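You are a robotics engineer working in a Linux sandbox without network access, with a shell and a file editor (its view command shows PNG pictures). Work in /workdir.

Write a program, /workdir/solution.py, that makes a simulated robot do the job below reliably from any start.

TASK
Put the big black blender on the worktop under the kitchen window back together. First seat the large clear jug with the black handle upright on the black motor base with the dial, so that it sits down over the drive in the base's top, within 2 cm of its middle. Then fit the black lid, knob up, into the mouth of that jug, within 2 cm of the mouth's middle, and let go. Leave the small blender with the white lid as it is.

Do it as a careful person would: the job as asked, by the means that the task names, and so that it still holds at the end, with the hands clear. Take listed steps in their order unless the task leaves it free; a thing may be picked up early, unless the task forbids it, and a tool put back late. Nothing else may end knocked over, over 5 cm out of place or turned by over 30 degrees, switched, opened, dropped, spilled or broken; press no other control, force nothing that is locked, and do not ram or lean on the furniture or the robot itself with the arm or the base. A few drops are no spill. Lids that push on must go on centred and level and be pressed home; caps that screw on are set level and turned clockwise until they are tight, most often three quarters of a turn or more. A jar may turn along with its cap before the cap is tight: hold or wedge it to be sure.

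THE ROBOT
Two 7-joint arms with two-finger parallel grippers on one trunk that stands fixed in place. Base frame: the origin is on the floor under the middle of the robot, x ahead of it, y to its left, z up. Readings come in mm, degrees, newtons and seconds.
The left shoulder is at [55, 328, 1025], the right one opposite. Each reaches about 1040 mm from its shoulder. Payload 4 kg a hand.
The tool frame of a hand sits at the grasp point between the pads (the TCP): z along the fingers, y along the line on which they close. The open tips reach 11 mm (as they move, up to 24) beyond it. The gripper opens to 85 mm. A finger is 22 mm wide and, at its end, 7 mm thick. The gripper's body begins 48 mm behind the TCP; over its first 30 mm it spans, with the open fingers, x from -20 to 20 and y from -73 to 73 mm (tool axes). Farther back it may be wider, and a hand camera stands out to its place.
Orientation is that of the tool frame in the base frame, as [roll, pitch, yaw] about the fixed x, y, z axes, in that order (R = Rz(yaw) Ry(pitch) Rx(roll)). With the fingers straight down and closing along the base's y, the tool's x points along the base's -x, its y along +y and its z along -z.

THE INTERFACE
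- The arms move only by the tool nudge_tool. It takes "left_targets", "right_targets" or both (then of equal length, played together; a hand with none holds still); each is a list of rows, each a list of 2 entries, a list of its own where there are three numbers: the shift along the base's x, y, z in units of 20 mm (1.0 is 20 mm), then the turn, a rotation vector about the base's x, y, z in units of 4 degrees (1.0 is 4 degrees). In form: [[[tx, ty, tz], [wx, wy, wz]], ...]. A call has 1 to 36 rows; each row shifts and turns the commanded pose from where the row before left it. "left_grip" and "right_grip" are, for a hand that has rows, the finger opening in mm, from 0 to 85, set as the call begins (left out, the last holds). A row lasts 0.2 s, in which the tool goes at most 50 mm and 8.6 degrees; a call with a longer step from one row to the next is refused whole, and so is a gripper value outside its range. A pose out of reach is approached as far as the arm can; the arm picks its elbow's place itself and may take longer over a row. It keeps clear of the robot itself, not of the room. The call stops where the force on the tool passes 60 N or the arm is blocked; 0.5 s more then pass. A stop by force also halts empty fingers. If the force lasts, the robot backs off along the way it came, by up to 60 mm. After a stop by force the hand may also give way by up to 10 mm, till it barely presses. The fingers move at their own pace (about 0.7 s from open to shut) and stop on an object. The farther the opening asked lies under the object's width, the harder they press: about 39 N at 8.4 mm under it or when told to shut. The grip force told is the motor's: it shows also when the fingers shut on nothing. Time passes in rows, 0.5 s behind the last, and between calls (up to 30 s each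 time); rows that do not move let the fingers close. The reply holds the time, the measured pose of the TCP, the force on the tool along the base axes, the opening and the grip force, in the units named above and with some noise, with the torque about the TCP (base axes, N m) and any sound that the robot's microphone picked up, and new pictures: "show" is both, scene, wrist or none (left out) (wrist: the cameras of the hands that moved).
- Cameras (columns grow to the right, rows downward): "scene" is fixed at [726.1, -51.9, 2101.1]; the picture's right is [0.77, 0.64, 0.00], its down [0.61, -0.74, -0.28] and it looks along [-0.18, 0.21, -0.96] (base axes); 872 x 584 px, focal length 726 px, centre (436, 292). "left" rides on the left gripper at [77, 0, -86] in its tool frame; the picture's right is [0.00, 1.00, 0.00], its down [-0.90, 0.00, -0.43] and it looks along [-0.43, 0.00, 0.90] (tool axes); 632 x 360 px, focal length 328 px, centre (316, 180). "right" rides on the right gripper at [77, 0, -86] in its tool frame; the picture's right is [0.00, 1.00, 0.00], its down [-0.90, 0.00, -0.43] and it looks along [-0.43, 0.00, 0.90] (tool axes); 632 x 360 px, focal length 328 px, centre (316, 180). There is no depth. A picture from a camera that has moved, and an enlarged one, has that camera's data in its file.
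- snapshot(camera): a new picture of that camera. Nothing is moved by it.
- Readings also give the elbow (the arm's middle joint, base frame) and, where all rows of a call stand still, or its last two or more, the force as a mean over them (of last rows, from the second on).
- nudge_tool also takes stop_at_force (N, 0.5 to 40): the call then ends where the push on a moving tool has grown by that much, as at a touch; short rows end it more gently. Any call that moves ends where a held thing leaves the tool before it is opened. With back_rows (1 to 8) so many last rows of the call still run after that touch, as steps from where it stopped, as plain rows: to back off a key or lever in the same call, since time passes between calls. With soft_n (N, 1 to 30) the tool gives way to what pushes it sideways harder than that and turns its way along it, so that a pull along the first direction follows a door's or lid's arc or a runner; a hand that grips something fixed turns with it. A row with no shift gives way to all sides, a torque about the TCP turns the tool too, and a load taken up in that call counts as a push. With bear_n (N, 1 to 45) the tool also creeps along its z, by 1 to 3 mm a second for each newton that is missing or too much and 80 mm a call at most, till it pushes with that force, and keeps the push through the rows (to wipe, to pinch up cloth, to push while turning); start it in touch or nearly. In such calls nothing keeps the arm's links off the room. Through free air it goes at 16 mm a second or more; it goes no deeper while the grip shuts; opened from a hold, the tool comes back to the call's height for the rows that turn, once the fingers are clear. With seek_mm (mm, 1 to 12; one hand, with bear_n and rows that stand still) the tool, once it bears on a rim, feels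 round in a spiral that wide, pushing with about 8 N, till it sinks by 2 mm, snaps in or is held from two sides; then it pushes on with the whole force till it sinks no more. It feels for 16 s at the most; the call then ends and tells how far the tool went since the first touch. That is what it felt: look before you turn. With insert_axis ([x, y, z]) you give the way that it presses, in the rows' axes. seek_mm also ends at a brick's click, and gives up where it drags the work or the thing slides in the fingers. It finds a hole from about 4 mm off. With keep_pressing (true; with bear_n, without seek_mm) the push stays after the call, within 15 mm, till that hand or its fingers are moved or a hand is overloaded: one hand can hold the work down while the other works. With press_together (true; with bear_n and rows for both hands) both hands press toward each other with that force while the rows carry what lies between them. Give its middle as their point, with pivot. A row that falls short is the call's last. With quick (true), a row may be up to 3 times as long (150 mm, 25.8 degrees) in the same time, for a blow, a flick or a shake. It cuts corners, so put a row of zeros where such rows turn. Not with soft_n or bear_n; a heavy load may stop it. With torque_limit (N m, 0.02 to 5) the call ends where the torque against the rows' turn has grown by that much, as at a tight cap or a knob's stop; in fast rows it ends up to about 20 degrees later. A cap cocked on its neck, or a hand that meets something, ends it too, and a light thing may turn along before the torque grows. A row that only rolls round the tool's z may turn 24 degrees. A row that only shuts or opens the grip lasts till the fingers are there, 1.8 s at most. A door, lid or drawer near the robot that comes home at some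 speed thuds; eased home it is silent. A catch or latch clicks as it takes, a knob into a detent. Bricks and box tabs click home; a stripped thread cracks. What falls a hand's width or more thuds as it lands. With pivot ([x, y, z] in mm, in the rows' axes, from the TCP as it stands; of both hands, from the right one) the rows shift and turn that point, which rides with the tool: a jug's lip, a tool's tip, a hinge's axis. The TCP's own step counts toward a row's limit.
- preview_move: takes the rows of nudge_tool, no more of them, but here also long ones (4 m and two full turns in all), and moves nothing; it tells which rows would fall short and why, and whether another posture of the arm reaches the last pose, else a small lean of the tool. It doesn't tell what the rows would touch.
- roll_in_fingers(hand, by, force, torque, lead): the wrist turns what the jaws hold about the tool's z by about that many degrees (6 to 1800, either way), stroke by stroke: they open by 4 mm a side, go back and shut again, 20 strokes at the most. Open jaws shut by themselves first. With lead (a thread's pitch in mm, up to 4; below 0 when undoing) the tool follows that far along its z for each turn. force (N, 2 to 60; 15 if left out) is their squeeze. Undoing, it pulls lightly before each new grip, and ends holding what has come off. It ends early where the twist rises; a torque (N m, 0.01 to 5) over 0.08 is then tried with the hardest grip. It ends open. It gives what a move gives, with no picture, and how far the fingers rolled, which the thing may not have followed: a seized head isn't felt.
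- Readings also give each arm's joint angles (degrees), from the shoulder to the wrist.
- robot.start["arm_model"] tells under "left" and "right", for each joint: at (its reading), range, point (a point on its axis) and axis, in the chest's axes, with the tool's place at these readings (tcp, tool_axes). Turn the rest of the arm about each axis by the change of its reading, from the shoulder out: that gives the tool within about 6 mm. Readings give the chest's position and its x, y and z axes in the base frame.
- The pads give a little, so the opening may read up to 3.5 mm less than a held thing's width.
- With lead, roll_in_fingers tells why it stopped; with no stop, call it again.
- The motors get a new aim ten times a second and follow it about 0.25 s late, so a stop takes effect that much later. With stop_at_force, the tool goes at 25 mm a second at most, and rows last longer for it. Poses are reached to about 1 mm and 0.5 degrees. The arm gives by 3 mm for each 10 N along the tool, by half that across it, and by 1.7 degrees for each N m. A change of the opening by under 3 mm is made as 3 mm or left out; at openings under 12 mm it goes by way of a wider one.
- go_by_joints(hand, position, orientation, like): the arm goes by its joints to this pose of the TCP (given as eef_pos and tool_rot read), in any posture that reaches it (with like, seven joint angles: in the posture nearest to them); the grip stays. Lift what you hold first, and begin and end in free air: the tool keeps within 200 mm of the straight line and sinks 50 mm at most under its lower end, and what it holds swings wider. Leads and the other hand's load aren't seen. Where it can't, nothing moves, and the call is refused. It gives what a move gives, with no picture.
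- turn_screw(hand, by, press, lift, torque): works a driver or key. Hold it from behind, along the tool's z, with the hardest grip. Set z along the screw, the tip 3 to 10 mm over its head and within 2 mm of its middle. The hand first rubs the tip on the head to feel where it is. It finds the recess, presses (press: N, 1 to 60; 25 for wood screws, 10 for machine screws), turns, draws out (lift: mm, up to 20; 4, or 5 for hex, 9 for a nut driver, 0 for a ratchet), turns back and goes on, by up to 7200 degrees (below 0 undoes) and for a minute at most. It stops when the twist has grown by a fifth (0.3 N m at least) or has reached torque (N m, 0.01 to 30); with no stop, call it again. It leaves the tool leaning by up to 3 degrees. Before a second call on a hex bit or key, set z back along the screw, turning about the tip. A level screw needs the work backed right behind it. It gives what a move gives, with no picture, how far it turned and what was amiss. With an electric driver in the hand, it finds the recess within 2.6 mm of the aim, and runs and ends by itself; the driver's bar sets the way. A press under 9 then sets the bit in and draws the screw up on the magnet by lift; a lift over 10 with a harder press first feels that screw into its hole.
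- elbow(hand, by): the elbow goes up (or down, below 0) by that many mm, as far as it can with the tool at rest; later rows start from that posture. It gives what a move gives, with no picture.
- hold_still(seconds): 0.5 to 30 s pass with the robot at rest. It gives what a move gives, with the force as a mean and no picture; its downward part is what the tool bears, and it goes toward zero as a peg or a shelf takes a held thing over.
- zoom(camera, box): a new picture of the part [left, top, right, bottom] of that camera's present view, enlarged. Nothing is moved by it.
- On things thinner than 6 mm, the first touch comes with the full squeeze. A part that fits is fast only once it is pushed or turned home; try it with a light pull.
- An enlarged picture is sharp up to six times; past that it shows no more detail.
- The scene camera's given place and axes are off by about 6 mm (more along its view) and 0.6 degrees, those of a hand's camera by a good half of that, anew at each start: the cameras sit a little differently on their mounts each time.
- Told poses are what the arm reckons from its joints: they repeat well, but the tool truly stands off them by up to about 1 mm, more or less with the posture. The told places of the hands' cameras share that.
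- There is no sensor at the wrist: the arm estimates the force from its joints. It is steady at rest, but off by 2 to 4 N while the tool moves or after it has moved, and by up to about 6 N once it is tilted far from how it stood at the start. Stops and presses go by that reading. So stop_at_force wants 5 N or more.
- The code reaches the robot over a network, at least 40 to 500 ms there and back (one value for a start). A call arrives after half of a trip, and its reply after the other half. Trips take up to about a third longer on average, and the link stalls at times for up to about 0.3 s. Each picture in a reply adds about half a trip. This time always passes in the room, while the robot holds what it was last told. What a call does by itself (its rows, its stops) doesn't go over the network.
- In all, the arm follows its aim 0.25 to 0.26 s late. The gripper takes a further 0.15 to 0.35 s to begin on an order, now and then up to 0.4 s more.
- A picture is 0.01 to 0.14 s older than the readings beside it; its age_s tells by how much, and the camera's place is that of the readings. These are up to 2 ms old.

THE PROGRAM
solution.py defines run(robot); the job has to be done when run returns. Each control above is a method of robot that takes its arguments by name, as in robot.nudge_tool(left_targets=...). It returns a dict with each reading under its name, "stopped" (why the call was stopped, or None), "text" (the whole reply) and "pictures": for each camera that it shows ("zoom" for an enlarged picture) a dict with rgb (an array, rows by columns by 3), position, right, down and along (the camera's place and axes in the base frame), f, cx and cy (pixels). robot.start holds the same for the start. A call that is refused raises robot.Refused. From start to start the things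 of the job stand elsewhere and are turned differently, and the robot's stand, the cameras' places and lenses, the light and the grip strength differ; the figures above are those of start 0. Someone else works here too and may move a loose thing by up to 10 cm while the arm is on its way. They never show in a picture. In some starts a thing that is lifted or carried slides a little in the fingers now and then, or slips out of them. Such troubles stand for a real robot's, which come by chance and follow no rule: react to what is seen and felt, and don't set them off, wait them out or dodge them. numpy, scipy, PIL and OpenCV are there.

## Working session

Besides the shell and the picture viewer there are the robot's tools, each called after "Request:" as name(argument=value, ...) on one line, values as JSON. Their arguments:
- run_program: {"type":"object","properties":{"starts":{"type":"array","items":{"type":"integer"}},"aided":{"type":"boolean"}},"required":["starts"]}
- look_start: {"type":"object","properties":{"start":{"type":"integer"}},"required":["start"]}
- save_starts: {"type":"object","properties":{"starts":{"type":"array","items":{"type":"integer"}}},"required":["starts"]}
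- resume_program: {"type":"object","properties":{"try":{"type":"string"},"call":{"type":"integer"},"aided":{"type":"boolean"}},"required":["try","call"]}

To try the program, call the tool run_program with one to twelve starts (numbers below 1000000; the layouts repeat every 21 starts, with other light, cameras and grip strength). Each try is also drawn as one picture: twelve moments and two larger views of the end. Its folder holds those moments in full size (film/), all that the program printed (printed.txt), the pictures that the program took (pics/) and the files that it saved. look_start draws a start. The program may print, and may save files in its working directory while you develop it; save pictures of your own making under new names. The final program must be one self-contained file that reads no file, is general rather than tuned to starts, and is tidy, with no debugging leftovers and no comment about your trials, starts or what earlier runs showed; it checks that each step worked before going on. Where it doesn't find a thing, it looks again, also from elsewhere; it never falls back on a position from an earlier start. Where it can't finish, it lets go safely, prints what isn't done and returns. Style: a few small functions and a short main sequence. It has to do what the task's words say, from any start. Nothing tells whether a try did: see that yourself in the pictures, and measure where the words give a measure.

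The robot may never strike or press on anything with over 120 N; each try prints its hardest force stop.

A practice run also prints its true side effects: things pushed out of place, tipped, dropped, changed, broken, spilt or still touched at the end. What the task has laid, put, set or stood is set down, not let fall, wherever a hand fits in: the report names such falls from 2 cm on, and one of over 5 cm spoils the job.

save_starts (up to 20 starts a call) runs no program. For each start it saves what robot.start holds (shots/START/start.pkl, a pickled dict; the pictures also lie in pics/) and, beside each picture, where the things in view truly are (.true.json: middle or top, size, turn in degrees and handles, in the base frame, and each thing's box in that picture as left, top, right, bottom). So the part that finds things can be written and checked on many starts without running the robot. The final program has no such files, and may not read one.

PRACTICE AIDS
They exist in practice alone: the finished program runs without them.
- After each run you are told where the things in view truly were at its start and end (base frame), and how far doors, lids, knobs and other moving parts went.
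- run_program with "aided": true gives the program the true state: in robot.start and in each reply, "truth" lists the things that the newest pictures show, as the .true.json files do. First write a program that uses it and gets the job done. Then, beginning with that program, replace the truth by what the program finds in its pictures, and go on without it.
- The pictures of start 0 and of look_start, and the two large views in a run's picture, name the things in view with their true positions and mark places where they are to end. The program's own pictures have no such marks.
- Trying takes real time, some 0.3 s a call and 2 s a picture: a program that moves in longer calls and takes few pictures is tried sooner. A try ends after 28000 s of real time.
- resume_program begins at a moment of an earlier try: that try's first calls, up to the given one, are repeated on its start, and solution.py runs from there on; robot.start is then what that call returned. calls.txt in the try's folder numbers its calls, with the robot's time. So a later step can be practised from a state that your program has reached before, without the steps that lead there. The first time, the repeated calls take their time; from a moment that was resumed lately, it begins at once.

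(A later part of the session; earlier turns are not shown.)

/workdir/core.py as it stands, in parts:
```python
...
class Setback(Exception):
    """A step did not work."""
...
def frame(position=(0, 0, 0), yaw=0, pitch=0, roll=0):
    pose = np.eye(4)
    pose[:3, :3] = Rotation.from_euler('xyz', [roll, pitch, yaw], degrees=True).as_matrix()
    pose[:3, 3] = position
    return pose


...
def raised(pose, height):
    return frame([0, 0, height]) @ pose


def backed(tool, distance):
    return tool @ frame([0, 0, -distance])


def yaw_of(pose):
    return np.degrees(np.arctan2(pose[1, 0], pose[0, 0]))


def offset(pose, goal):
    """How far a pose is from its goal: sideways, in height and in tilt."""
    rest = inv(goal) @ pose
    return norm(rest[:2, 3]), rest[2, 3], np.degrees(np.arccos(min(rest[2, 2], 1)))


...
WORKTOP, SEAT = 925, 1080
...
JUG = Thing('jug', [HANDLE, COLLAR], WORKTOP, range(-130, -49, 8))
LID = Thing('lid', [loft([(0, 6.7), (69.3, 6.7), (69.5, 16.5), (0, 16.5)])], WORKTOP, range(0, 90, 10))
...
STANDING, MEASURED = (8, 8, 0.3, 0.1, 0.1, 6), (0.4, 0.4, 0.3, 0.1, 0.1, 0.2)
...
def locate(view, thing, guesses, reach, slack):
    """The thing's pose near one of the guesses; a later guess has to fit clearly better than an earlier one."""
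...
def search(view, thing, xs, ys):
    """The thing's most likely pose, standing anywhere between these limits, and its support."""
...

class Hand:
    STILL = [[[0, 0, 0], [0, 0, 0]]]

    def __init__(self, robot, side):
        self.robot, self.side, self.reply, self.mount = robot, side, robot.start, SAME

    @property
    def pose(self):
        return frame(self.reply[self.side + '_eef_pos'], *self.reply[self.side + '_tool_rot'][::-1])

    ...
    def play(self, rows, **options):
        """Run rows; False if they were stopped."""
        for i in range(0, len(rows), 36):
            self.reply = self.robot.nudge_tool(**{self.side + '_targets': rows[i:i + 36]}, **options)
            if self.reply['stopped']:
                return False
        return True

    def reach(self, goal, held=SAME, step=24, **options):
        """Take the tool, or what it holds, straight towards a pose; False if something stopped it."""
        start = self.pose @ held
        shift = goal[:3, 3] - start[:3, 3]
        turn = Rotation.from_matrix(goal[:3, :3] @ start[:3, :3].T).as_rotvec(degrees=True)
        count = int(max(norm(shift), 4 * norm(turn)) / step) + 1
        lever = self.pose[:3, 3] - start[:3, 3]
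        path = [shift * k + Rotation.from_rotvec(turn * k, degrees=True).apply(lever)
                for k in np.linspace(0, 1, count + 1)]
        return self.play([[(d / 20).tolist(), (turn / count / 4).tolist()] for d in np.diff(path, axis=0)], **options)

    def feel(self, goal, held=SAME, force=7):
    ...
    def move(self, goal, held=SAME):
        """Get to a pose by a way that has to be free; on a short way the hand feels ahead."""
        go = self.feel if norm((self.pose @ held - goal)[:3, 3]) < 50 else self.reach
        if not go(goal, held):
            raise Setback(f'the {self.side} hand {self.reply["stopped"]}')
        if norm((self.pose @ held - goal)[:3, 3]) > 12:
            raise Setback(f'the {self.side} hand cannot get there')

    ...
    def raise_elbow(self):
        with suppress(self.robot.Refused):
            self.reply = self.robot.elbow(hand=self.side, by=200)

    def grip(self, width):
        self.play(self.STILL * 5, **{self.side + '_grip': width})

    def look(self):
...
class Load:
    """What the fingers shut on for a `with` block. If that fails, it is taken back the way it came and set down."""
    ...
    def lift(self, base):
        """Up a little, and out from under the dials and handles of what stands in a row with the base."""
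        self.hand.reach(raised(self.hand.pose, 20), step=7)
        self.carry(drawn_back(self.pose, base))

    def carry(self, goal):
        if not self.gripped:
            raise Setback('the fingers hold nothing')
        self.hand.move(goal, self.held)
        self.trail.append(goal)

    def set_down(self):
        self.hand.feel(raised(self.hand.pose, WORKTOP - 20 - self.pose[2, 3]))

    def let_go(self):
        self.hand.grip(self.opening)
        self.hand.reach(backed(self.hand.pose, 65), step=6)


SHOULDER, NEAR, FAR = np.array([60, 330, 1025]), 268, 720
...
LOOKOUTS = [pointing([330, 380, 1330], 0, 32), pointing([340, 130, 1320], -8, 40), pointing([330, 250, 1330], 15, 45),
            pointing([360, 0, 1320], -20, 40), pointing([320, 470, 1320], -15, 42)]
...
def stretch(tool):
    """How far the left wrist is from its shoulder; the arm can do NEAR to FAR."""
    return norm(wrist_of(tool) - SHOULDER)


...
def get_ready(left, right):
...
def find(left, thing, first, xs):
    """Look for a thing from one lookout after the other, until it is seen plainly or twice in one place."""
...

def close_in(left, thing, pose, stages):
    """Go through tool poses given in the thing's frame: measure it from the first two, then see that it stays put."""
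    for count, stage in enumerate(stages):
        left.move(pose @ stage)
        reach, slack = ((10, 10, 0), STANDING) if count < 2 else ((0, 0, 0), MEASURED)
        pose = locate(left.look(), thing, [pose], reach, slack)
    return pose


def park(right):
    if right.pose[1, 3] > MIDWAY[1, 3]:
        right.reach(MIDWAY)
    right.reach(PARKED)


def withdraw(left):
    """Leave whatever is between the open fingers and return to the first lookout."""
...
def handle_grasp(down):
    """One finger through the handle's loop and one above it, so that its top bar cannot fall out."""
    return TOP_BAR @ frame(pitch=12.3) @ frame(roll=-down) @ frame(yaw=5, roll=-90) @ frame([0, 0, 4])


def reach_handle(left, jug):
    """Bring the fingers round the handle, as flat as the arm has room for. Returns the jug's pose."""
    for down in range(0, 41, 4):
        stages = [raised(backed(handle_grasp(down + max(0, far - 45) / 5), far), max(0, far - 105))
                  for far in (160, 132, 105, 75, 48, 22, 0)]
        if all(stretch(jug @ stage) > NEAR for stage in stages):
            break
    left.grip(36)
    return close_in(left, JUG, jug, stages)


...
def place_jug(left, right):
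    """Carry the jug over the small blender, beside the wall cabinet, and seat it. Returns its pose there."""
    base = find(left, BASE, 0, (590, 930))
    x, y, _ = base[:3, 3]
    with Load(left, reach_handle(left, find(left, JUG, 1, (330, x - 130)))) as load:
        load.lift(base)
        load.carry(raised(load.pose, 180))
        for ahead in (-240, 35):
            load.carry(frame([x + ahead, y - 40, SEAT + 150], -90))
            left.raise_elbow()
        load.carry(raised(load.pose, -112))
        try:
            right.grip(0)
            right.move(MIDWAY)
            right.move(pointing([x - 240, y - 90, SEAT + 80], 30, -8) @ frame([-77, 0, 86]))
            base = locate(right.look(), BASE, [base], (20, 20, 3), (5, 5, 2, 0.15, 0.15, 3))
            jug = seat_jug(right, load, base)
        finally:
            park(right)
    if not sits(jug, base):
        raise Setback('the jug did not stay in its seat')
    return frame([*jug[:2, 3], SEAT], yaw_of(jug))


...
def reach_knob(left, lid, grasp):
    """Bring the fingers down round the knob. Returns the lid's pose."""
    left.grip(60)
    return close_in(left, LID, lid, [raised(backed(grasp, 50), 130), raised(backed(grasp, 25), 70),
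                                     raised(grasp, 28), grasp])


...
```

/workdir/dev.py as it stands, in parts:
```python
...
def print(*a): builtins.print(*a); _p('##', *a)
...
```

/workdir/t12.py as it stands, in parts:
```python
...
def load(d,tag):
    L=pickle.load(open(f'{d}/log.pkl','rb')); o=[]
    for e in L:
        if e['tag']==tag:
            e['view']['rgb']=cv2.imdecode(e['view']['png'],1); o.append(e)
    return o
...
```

```bash
cd /workdir && cp core.py core_v2c.py && python3 - <<'EOF'
s=open('core.py').read()
def rep(a,b):
    global s
    assert s.count(a)==1,(s.count(a),a)
    s=s.replace(a,b)
rep('''def offset(pose, goal):
''','''def between(pose, goal):
    """The shift and the turn, as a rotation vector, from a pose to a goal."""
    return goal[:3, 3] - pose[:3, 3], Rotation.from_matrix(goal[:3, :3] @ pose[:3, :3].T).as_rotvec(degrees=True)


def offset(pose, goal):
''')
rep('''        shift = goal[:3, 3] - start[:3, 3]
        turn = Rotation.from_matrix(goal[:3, :3] @ start[:3, :3].T).as_rotvec(degrees=True)
''','''        shift, turn = between(start, goal)
''')
rep('''        return self.play([[(d / 20).tolist(), (turn / count / 4).tolist()] for d in np.diff(path, axis=0)], **options)
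''','''        return self.play([row(part, turn / count) for part in np.diff(path, axis=0)], **options)

    def can_follow(self, goals):
        rows = [row(*between(pose, goal)) for pose, goal in zip([self.pose, *goals], goals)]
        return 'would fall short' not in self.robot.preview_move(**{self.side + '_targets': rows})['text']
''')
rep('''class Hand:
''','''def row(shift, turn):
    return [(shift / 20).tolist(), (turn / 4).tolist()]


class Hand:
''')
rep('''def close_in(left, thing, pose, stages):
    """Go through tool poses given in the thing's frame: measure it from the first two, then see that it stays put."""
    for count, stage in enumerate(stages):
        left.move(pose @ stage)
        reach, slack = ((10, 10, 0), STANDING) if count < 2 else ((0, 0, 0), MEASURED)
        pose = locate(left.look(), thing, [pose], reach, slack)
''','''def close_in(hand, opening, thing, pose, stages):
    """Go through tool poses given in the thing's frame: measure it from the first two, then see that it stays put."""
    hand.grip(opening)
    for count, stage in enumerate(stages):
        hand.move(pose @ stage)
        reach, slack = ((10, 10, 0), STANDING) if count < 2 else ((0, 0, 0), MEASURED)
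        pose = locate(hand.look(), thing, [pose], reach, slack)
''')
rep('''def park(right):
''','''def park(right):
    if right.pose[0, 3] > 320:
        right.reach(backed(right.pose, 45), step=10)
''')
rep('''def reach_handle(left, jug):
    """Bring the fingers round the handle, as flat as the arm has room for. Returns the jug's pose."""
    for down in range(0, 41, 4):
        stages = [raised(backed(handle_grasp(down + max(0, far - 45) / 5), far), max(0, far - 105))
                  for far in (160, 132, 105, 75, 48, 22, 0)]
        if all(stretch(jug @ stage) > NEAR for stage in stages):
            break
    left.grip(36)
    return close_in(left, JUG, jug, stages)
''','''def plan_handle(hand, jug, way):
    """Stages to the flattest grasp from which the arm can take the jug along a way, with room to spare; or None."""
    jug = frame([-12, 0, 0]) @ jug
    for down in range(0, 41, 4):
        stages = [raised(backed(handle_grasp(down + max(0, far - 45) / 5), far), max(0, far - 105))
                  for far in (160, 132, 105, 75, 48, 22, 0)]
        if hand.can_follow([jug @ stage for stage in stages] + [pose @ stages[-1] for pose in (raised(jug, 200), *way)]):
            return stages
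    return None


def shift_jug(left, right, jug, base):
    """Stand the jug in front of the robot, with either hand, so that one grasp serves both to lift and to seat it."""
    withdraw(left)
    spot = frame([base[0, 3] - 260, -20, WORKTOP + 20], -90)
    for hand in (left, right):
        if stages := plan_handle(hand, jug, [raised(spot, 180), spot]):
            with Load(hand, close_in(hand, 36, JUG, jug, stages)) as load:
                load.lift(base)
                for goal in (raised(load.pose, 180), raised(spot, 180), raised(spot, 15)):
                    load.carry(goal)
                load.set_down()
                load.let_go()
            return
    raise Setback('neither hand can reach the jug')
''')
rep('''    with Load(left, reach_handle(left, find(left, JUG, 1, (330, x - 130)))) as load:
        load.lift(base)
        load.carry(raised(load.pose, 180))
        for ahead in (-240, 35):
            load.carry(frame([x + ahead, y - 40, SEAT + 150], -90))
            left.raise_elbow()
''','''    jug = find(left, JUG, 1, (330, x - 130))
    lane = [frame([x + ahead, y - 40, SEAT + 150], -90) for ahead in (-240, 35)]
    stages = plan_handle(left, jug, lane)
    if stages is None:
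        shift_jug(left, right, jug, base)
        raise Setback('the jug had to be shifted first')
    with Load(left, close_in(left, 36, JUG, jug, stages)) as load:
        load.lift(base)
        load.carry(raised(load.pose, 180))
        for goal in lane:
            load.carry(goal)
            left.raise_elbow()
''')
rep('''    left.grip(60)
    return close_in(left, LID, lid, [raised(backed(grasp, 50), 130), raised(backed(grasp, 25), 70),
                                     raised(grasp, 28), grasp])
''','''    stages = [raised(backed(grasp, far), height) for far, height in ((50, 130), (25, 70), (0, 28), (0, 0))]
    return close_in(left, 60, LID, lid, stages)
''')
open('core.py','w').write(s)
EOF
awk 'length>120' core.py
cat > ex12.py <<'EOF'

def run(robot):
    out = open('out.txt', 'w'); rng = np.random.default_rng(0)
    left, right = Hand(robot, 'left'), Hand(robot, 'right')
    get_ready(left, right); left.move(LOOKOUTS[1])
    print(robot.preview_move(left_targets=[[[1, 0, 0], [0, 0, 0]]]), file=out)
    def down(st): return None if st is None else round(np.degrees(np.arcsin(-st[-1][2, 2])))
    LAY = [(780,425,513,101),(780,475,564,275),(680,425,436,298),(830,425,544,20),(830,425,548,-78),(680,425,454,159),(730,425,488,-47),(730,475,476,69),(730,425,516,175),(730,525,517,58),(780,425,509,190),(730,425,474,-76),(780,425,546,-78),(730,425,470,-36),(780,475,568,324),(730,425,474,123)]
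    todo = []
    for x, y, jx, jy in LAY:
        res = []
        for k in range(9):
            a = k * np.pi / 4; r = 100 if k else 0
            jug = frame([np.clip(jx + r * np.cos(a), x - 290, x - 180), jy + r * np.sin(a), 925], -90 + (rng.uniform(-22, 22) if k else 0))
            st = plan_handle(left, jug, [frame([x + ahead, y - 40, SEAT + 150], -90) for ahead in (-240, 35)])
            res.append(down(st))
            if st is None: todo.append((x, y, jug))
        print(x, y, jx, jy, res, file=out, flush=True)
    for x, y in sorted(set(l[:2] for l in LAY)):
        print('spot', x, y, down(plan_handle(left, frame([x - 260, -20, 925], -90), [frame([x + ahead, y - 40, SEAT + 150], -90) for ahead in (-240, 35)])), file=out, flush=True)
    withdraw(left)
    for x, y, jug in todo:
        spot = frame([x - 260, -20, WORKTOP + 20], -90)
        print(x, y, np.round(jug[:2, 3]), round(yaw_of(jug)), [down(plan_handle(h, jug, [raised(spot, 180), spot])) for h in (left, right)], file=out, flush=True)
EOF
cat core.py ex12.py > solution.py; python3 -c "import solution"
```

```text
        if hand.can_follow([jug @ stage for stage in stages] + [pose @ stages[-1] for pose in (raised(jug, 200), *way)]):
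```

Request:
run_program(starts=[7], aided=true)

```text
start 7: the program ran to its end; ended at 140 s after 717 calls; force stops 0; side effects: none; picture: runs/027_start7/film.png
truly, at the start (base frame, mm): blender jug middle [454.0, 132.0, 1043.0], turned -90.0 degrees; jug blender base top [680.0, 425.0, 1080.0], turned -90.0 degrees; blender lid middle [473.0, 445.0, 946.0], turned 68.0 degrees; jug blender jug mouth top [454.0, 159.0, 1152.0], turned -90.0 degrees; personal blender mix button middle [558.0, 250.0, 1000.0], slid to -0.0 (shut 0.0, open 2.0); blender cup middle [610.0, 250.0, 1138.0], turned -90.0 degrees; cup lid middle [610.0, 250.0, 1213.0], turned -90.0 degrees; jug blender speed dial middle [578.0, 425.0, 985.0], turned to 0.0 degrees (shut 0.0, open 120.0); jug blender paddle middle [454.0, 159.0, 943.0], turned to 0.0 degrees (shut 0.0, open 360.0); personal blender middle [610.0, 250.0, 1004.0], turned -90.0 degrees; air fryer left start button middle [564.0, 80.0, 1189.0], slid to -0.0 (shut 0.0, open 2.0); dishwasher tablet middle [251.0, 572.0, 937.0], turned 1.0 degrees; dishwasher tablet dish middle [268.0, 586.0, 935.0], turned 0.0 degrees; jug blender middle [680.0, 425.0, 1006.0], turned -90.0 degrees; air fryer heat dial middle [557.0, -45.0, 1189.0], turned to 0.0 degrees (shut 0.0, open 210.0); air fryer right basket middle [651.0, -141.0, 1002.0], slid to 0.0 (shut 0.0, open 200.0)
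truly, at the end (base frame, mm): blender jug middle [454.0, 132.0, 1043.0], turned -90.0 degrees; jug blender base top [680.0, 425.0, 1080.0], turned -90.0 degrees; blender lid middle [473.0, 445.0, 946.0], turned 68.0 degrees; jug blender jug mouth top [454.0, 159.0, 1152.0], turned -90.0 degrees; cup lid middle [610.0, 250.0, 1213.0], turned -90.0 degrees; blender cup middle [610.0, 250.0, 1138.0], turned -90.0 degrees; air fryer left start button middle [564.0, 80.0, 1189.0], slid to -0.0 (shut 0.0, open 2.0); paper towel roll middle [620.0, -600.0, 1073.0], turned -90.0 degrees; personal blender mix button middle [558.0, 250.0, 1000.0], slid to -0.0 (shut 0.0, open 2.0); jug blender speed dial middle [578.0, 425.0, 985.0], turned to 0.0 degrees (shut 0.0, open 120.0); air fryer right start button middle [564.0, -170.0, 1189.0], slid to -0.0 (shut 0.0, open 2.0); corner bowl cupboard door middle [322.0, 624.0, 1701.0], turned to 0.0 degrees (shut 0.0, open 105.0); dishwasher tablet middle [251.0, 572.0, 937.0], turned 1.0 degrees
truly, parts that move: personal blender mix button slides from 0 (shut) to 2 (open) mm: -0 at the start, -0 to -0 on the way, -0 at the end; jug blender speed dial turns from 0 (shut) to 120 (open) degrees: 0 at the start, 0 to 0 on the way, 0 at the end; jug blender paddle turns from 0 (shut) to 360 (open) degrees: 0 at the start, 0 to 0 on the way, 0 at the end; air fryer left start button slides from 0 (shut) to 2 (open) mm: -0 at the start, -0 to -0 on the way, -0 at the end; air fryer heat dial turns from 0 (shut) to 210 (open) degrees: 0 at the start, 0 to 0 on the way, 0 at the end; air fryer right basket slides from 0 (shut) to 200 (open) mm: 0 at the start, 0 to 0 on the way, 0 at the end; corner bowl cupboard door turns from 0 (shut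) to 105 (open) degrees: 0 at the start, 0 to 0 on the way, 0 at the end; air fryer right start button slides from 0 (shut) to 2 (open) mm: -0 at the start, -0 to -0 on the way, -0 at the end
```

```bash
cd /workdir && cut -c1-300 runs/027_start7/out.txt
```

```text
{'stopped': None, 'text': 'every row is in reach', 'every row is in reach': '', 'truth': [{'name': 'blender jug', 'centre': [454.0, 132.0, 1043.0], 'size': [191.0, 136.0, 235.0], 'yaw': -90.0, 'tilt': 0, 'foot_top_z': [925.0, 1160.0], 'handles': [[454.0, 51.0, 1066.0]]}, {'name': 'jug blender base',
780 425 513 101 [-1, -1, 3, 7, -1, -1, -1, -1, -1]
780 475 564 275 [-1, -1, -1, -1, 18, -1, 3, -1, 7]
680 425 436 298 [11, -1, 18, 22, 14, 18, 11, -1, -1]
830 425 544 20 [-1, -1, -1, -1, -1, -1, -1, -1, -1]
830 425 548 -78 [-1, -1, -1, -1, -1, -1, None, None, -1]
680 425 454 159 [3, -1, 11, 11, None, None, -1, -1, -1]
730 425 488 -47 [-1, -1, -1, -1, None, None, -1, -1, -1]
730 475 476 69 [-1, -1, -1, -1, None, 26, -1, -1, -1]
730 425 516 175 [-1, 3, -1, 14, -1, 7, -1, -1, -1]
730 525 517 58 [-1, -1, -1, -1, -1, -1, None, -1, -1]
780 425 509 190 [-1, -1, 7, -1, -1, -1, -1, -1, -1]
730 425 474 -76 [-1, -1, -1, -1, None, None, None, None, None]
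780 425 546 -78 [-1, -1, -1, -1, None, -1, -1, None, None]
730 425 470 -36 [-1, -1, -1, -1, None, -1, None, -1, -1]
780 475 568 324 [3, -1, 11, 7, 11, -1, 7, -1, 11]
730 425 474 123 [-1, -1, -1, -1, -1, 30, -1, -1, -1]
spot 680 425 None
spot 730 425 -1
spot 730 475 -1
spot 730 525 -1
spot 780 425 -1
spot 780 475 -1
spot 830 425 -1
830 425 [ 548. -178.] -73 [None, 7]
830 425 [ 619. -149.] -71 [None, -1]
680 425 [390. 159.] -97 [None, None]
680 425 [390.  88.] -95 [None, 30]
730 425 [440. -47.] -101 [None, -1]
730 425 [ 440. -118.] -73 [None, 18]
730 475 [440.  69.] -110 [34, 37]
730 525 [517. -42.] -68 [None, 7]
730 425 [440. -76.] -69 [None, 18]
730 425 [ 440. -147.] -111 [None, 7]
730 425 [ 474. -176.] -74 [None, 14]
730 425 [ 545. -147.] -69 [None, 7]
730 425 [550. -76.] -70 [None, 7]
780 425 [490. -78.] -76 [None, 14]
780 425 [ 600. -149.] -77 [None, 3]
780 425 [600. -78.] -71 [None, -1]
730 425 [440. -36.] -71 [None, 18]
730 425 [ 470. -136.] -80 [None, 18]
```

```bash
cd /workdir && python3 - <<'EOF'
import glob,re,numpy as np
for d in sorted(glob.glob('runs/02[0-5]*')):
    P=[]
    for l in open(d+'/out.txt'):
        m=re.match(r'see \d+ (search|close_in) (jug|lid) sup \S+ true \[(.*?)\] y(\S+)',l)
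        if m: P.append((m[2],np.array(m[3].split(),int),int(m[4]),m[1]))
    for a,b in zip(P,P[1:]):
        if a[0]==b[0] and np.abs(a[1]-b[1]).max()>12 and b[3]=='close_in': print(d[5:],a[0],a[1][:2],'->',(b[1]-a[1])[:2],'%.0f'%np.linalg.norm(b[1]-a[1]),b[2]-a[2])
EOF
cat > ex12.py <<'EOF'

def run(robot):
    import re
    out = open('out.txt', 'w'); rng = np.random.default_rng(0)
    left, right = Hand(robot, 'left'), Hand(robot, 'right')
    get_ready(left, right); left.move(LOOKOUTS[1])
    x, y = 680, 425
    for jx in (395, 420, 440):
        for jy in (-20, 60, 110, 160, 220):
            res = []
            jug = frame([jx - 12, jy, 925], -90); way = [frame([x + ahead, y - 40, SEAT + 150], -90) for ahead in (-240, 35)]
            for down in range(0, 41, 4):
                stages = [raised(backed(handle_grasp(down + max(0, far - 45) / 5), far), max(0, far - 105)) for far in (160, 132, 105, 75, 48, 22, 0)]
                goals = [jug @ stage for stage in stages] + [pose @ stages[-1] for pose in (raised(jug, 200), *way)]
                t = robot.preview_move(left_targets=[row(*between(p, g)) for p, g in zip([left.pose, *goals], goals)])['text']
                m = re.search(r'\(row (\d+): (.*?); short by (\d+)', t)
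                res.append('ok' if not m else '%s%s%s' % (m[1], 'B' if 'body' in m[2] else 'j' + ''.join(re.findall(r'\d', m[2].split('at its')[0])) + ':', m[3]))
            print(jx, jy, *res, file=out, flush=True)
EOF
cat core.py ex12.py > solution.py
```

```text
020_start0 jug [513 101] -> [  4 -56] 56 3
020_start9 jug [476  69] -> [-1 65] 65 -7
022_start10 jug [516 175] -> [ 0 66] 66 -8
022_start12 jug [509 190] -> [67  7] 67 3
022_start3 jug [507  98] -> [33 95] 101 -11
022_start5 jug [548 -78] -> [43 29] 52 1
022_start8 jug [488 -47] -> [-7 68] 68 -17
023_start13 jug [546 152] -> [-2 82] 82 -7
023_start17 jug [561  -8] -> [  0 -54] 54 0
023_start20 jug [474 123] -> [53 57] 78 4
025_start28 jug [454 159] -> [ 1 59] 59 -2
```

Request:
run_program(starts=[7], aided=true)

```text
start 7: the program ran to its end; ended at 56 s after 174 calls; force stops 0; side effects: none; picture: runs/028_start7/film.png
truly, at the start (base frame, mm): blender jug middle [454.0, 132.0, 1043.0], turned -90.0 degrees; jug blender base top [680.0, 425.0, 1080.0], turned -90.0 degrees; blender lid middle [473.0, 445.0, 946.0], turned 68.0 degrees; jug blender jug mouth top [454.0, 159.0, 1152.0], turned -90.0 degrees; personal blender mix button middle [558.0, 250.0, 1000.0], slid to -0.0 (shut 0.0, open 2.0); blender cup middle [610.0, 250.0, 1138.0], turned -90.0 degrees; cup lid middle [610.0, 250.0, 1213.0], turned -90.0 degrees; jug blender speed dial middle [578.0, 425.0, 985.0], turned to 0.0 degrees (shut 0.0, open 120.0); jug blender paddle middle [454.0, 159.0, 943.0], turned to 0.0 degrees (shut 0.0, open 360.0); personal blender middle [610.0, 250.0, 1004.0], turned -90.0 degrees; air fryer left start button middle [564.0, 80.0, 1189.0], slid to -0.0 (shut 0.0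, open 2.0); dishwasher tablet middle [251.0, 572.0, 937.0], turned 1.0 degrees; dishwasher tablet dish middle [268.0, 586.0, 935.0], turned 0.0 degrees; jug blender middle [680.0, 425.0, 1006.0], turned -90.0 degrees; air fryer heat dial middle [557.0, -45.0, 1189.0], turned to 0.0 degrees (shut 0.0, open 210.0); air fryer right basket middle [651.0, -141.0, 1002.0], slid to 0.0 (shut 0.0, open 200.0)
truly, at the end (base frame, mm): blender jug middle [454.0, 132.0, 1043.0], turned -90.0 degrees; jug blender base top [680.0, 425.0, 1080.0], turned -90.0 degrees; blender lid middle [473.0, 445.0, 946.0], turned 68.0 degrees; jug blender jug mouth top [454.0, 159.0, 1152.0], turned -90.0 degrees; air fryer left start button middle [564.0, 80.0, 1189.0], slid to -0.0 (shut 0.0, open 2.0); air fryer heat dial middle [557.0, -45.0, 1189.0], turned to 0.0 degrees (shut 0.0, open 210.0); cup lid middle [610.0, 250.0, 1213.0], turned -90.0 degrees; blender cup middle [610.0, 250.0, 1138.0], turned -90.0 degrees; jug blender paddle middle [454.0, 159.0, 943.0], turned to 0.0 degrees (shut 0.0, open 360.0); air fryer right start button middle [564.0, -170.0, 1189.0], slid to -0.0 (shut 0.0, open 2.0); personal blender mix button middle [558.0, 250.0, 1000.0], slid to -0.0 (shut 0.0, open 2.0); paper towel roll middle [620.0, -600.0, 1073.0], turned -90.0 degrees; personal blender middle [610.0, 250.0, 1004.0], turned -90.0 degrees
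truly, parts that move: personal blender mix button slides from 0 (shut) to 2 (open) mm: -0 at the start, -0 to -0 on the way, -0 at the end; jug blender speed dial turns from 0 (shut) to 120 (open) degrees: 0 at the start, 0 to 0 on the way, 0 at the end; jug blender paddle turns from 0 (shut) to 360 (open) degrees: 0 at the start, 0 to 0 on the way, 0 at the end; air fryer left start button slides from 0 (shut) to 2 (open) mm: -0 at the start, -0 to -0 on the way, -0 at the end; air fryer heat dial turns from 0 (shut) to 210 (open) degrees: 0 at the start, 0 to 0 on the way, 0 at the end; air fryer right basket slides from 0 (shut) to 200 (open) mm: 0 at the start, 0 to 0 on the way, 0 at the end; corner bowl cupboard door turns from 0 (shut) to 105 (open) degrees: 0 at the start, 0 to 0 on the way, 0 at the end; air fryer right start button slides from 0 (shut) to 2 (open) mm: -0 at the start, -0 to -0 on the way, -0 at the end
```

```bash
cd /workdir && cat runs/028_start7/out.txt
```

```text
395 -20 1B185 1B186 1B187 1B187 1B186 1B184 1B181 1B174 1B133 1j6:70 1j6:80
395 60 1B109 1B119 1B114 1B122 1B121 1B119 1B115 1B105 1B68 1j6:24 1j6:38
395 110 1B66 1B74 1B77 1B84 1B83 1B82 1B78 1B68 1B33 ok 1j6:15
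395 160 1B53 1B40 1B41 1B49 1B49 1B48 1B44 1B36 1B9 ok 10j4:12
395 220 1B18 1B16 1B12 1B3 1B11 1B14 1B13 1B9 ok ok 10j4:11
420 -20 1B160 1B170 1B172 1B173 1B172 1B170 1B167 1B128 1j6:48 1j6:69 1j6:83
420 60 1B77 1B92 1B102 1B103 1B104 1B103 1B100 1B58 ok 1j6:22 1j6:37
420 110 1B37 1B32 1B54 1B63 1B64 1B64 1B61 1B22 ok ok 1j6:13
420 160 1B35 1B21 1B6 1B18 1B26 1B28 1B27 ok ok ok 10j4:12
420 220 ok ok ok ok ok ok ok ok ok ok 10j4:12
440 -20 1B140 1B155 1B158 1B160 1B160 1B159 1B120 1j6:34 1j6:48 1j6:70 1j6:83
440 60 ok 1B67 1B81 1B88 1B89 1B89 1B47 ok ok 1j6:23 1j6:38
440 110 ok ok 1B24 1B41 1B46 1B34 ok ok ok ok 1j6:14
440 160 1B17 5B5 ok ok ok ok ok ok ok ok 10j4:11
440 220 ok ok ok ok ok ok ok ok ok ok 10j4:12
```

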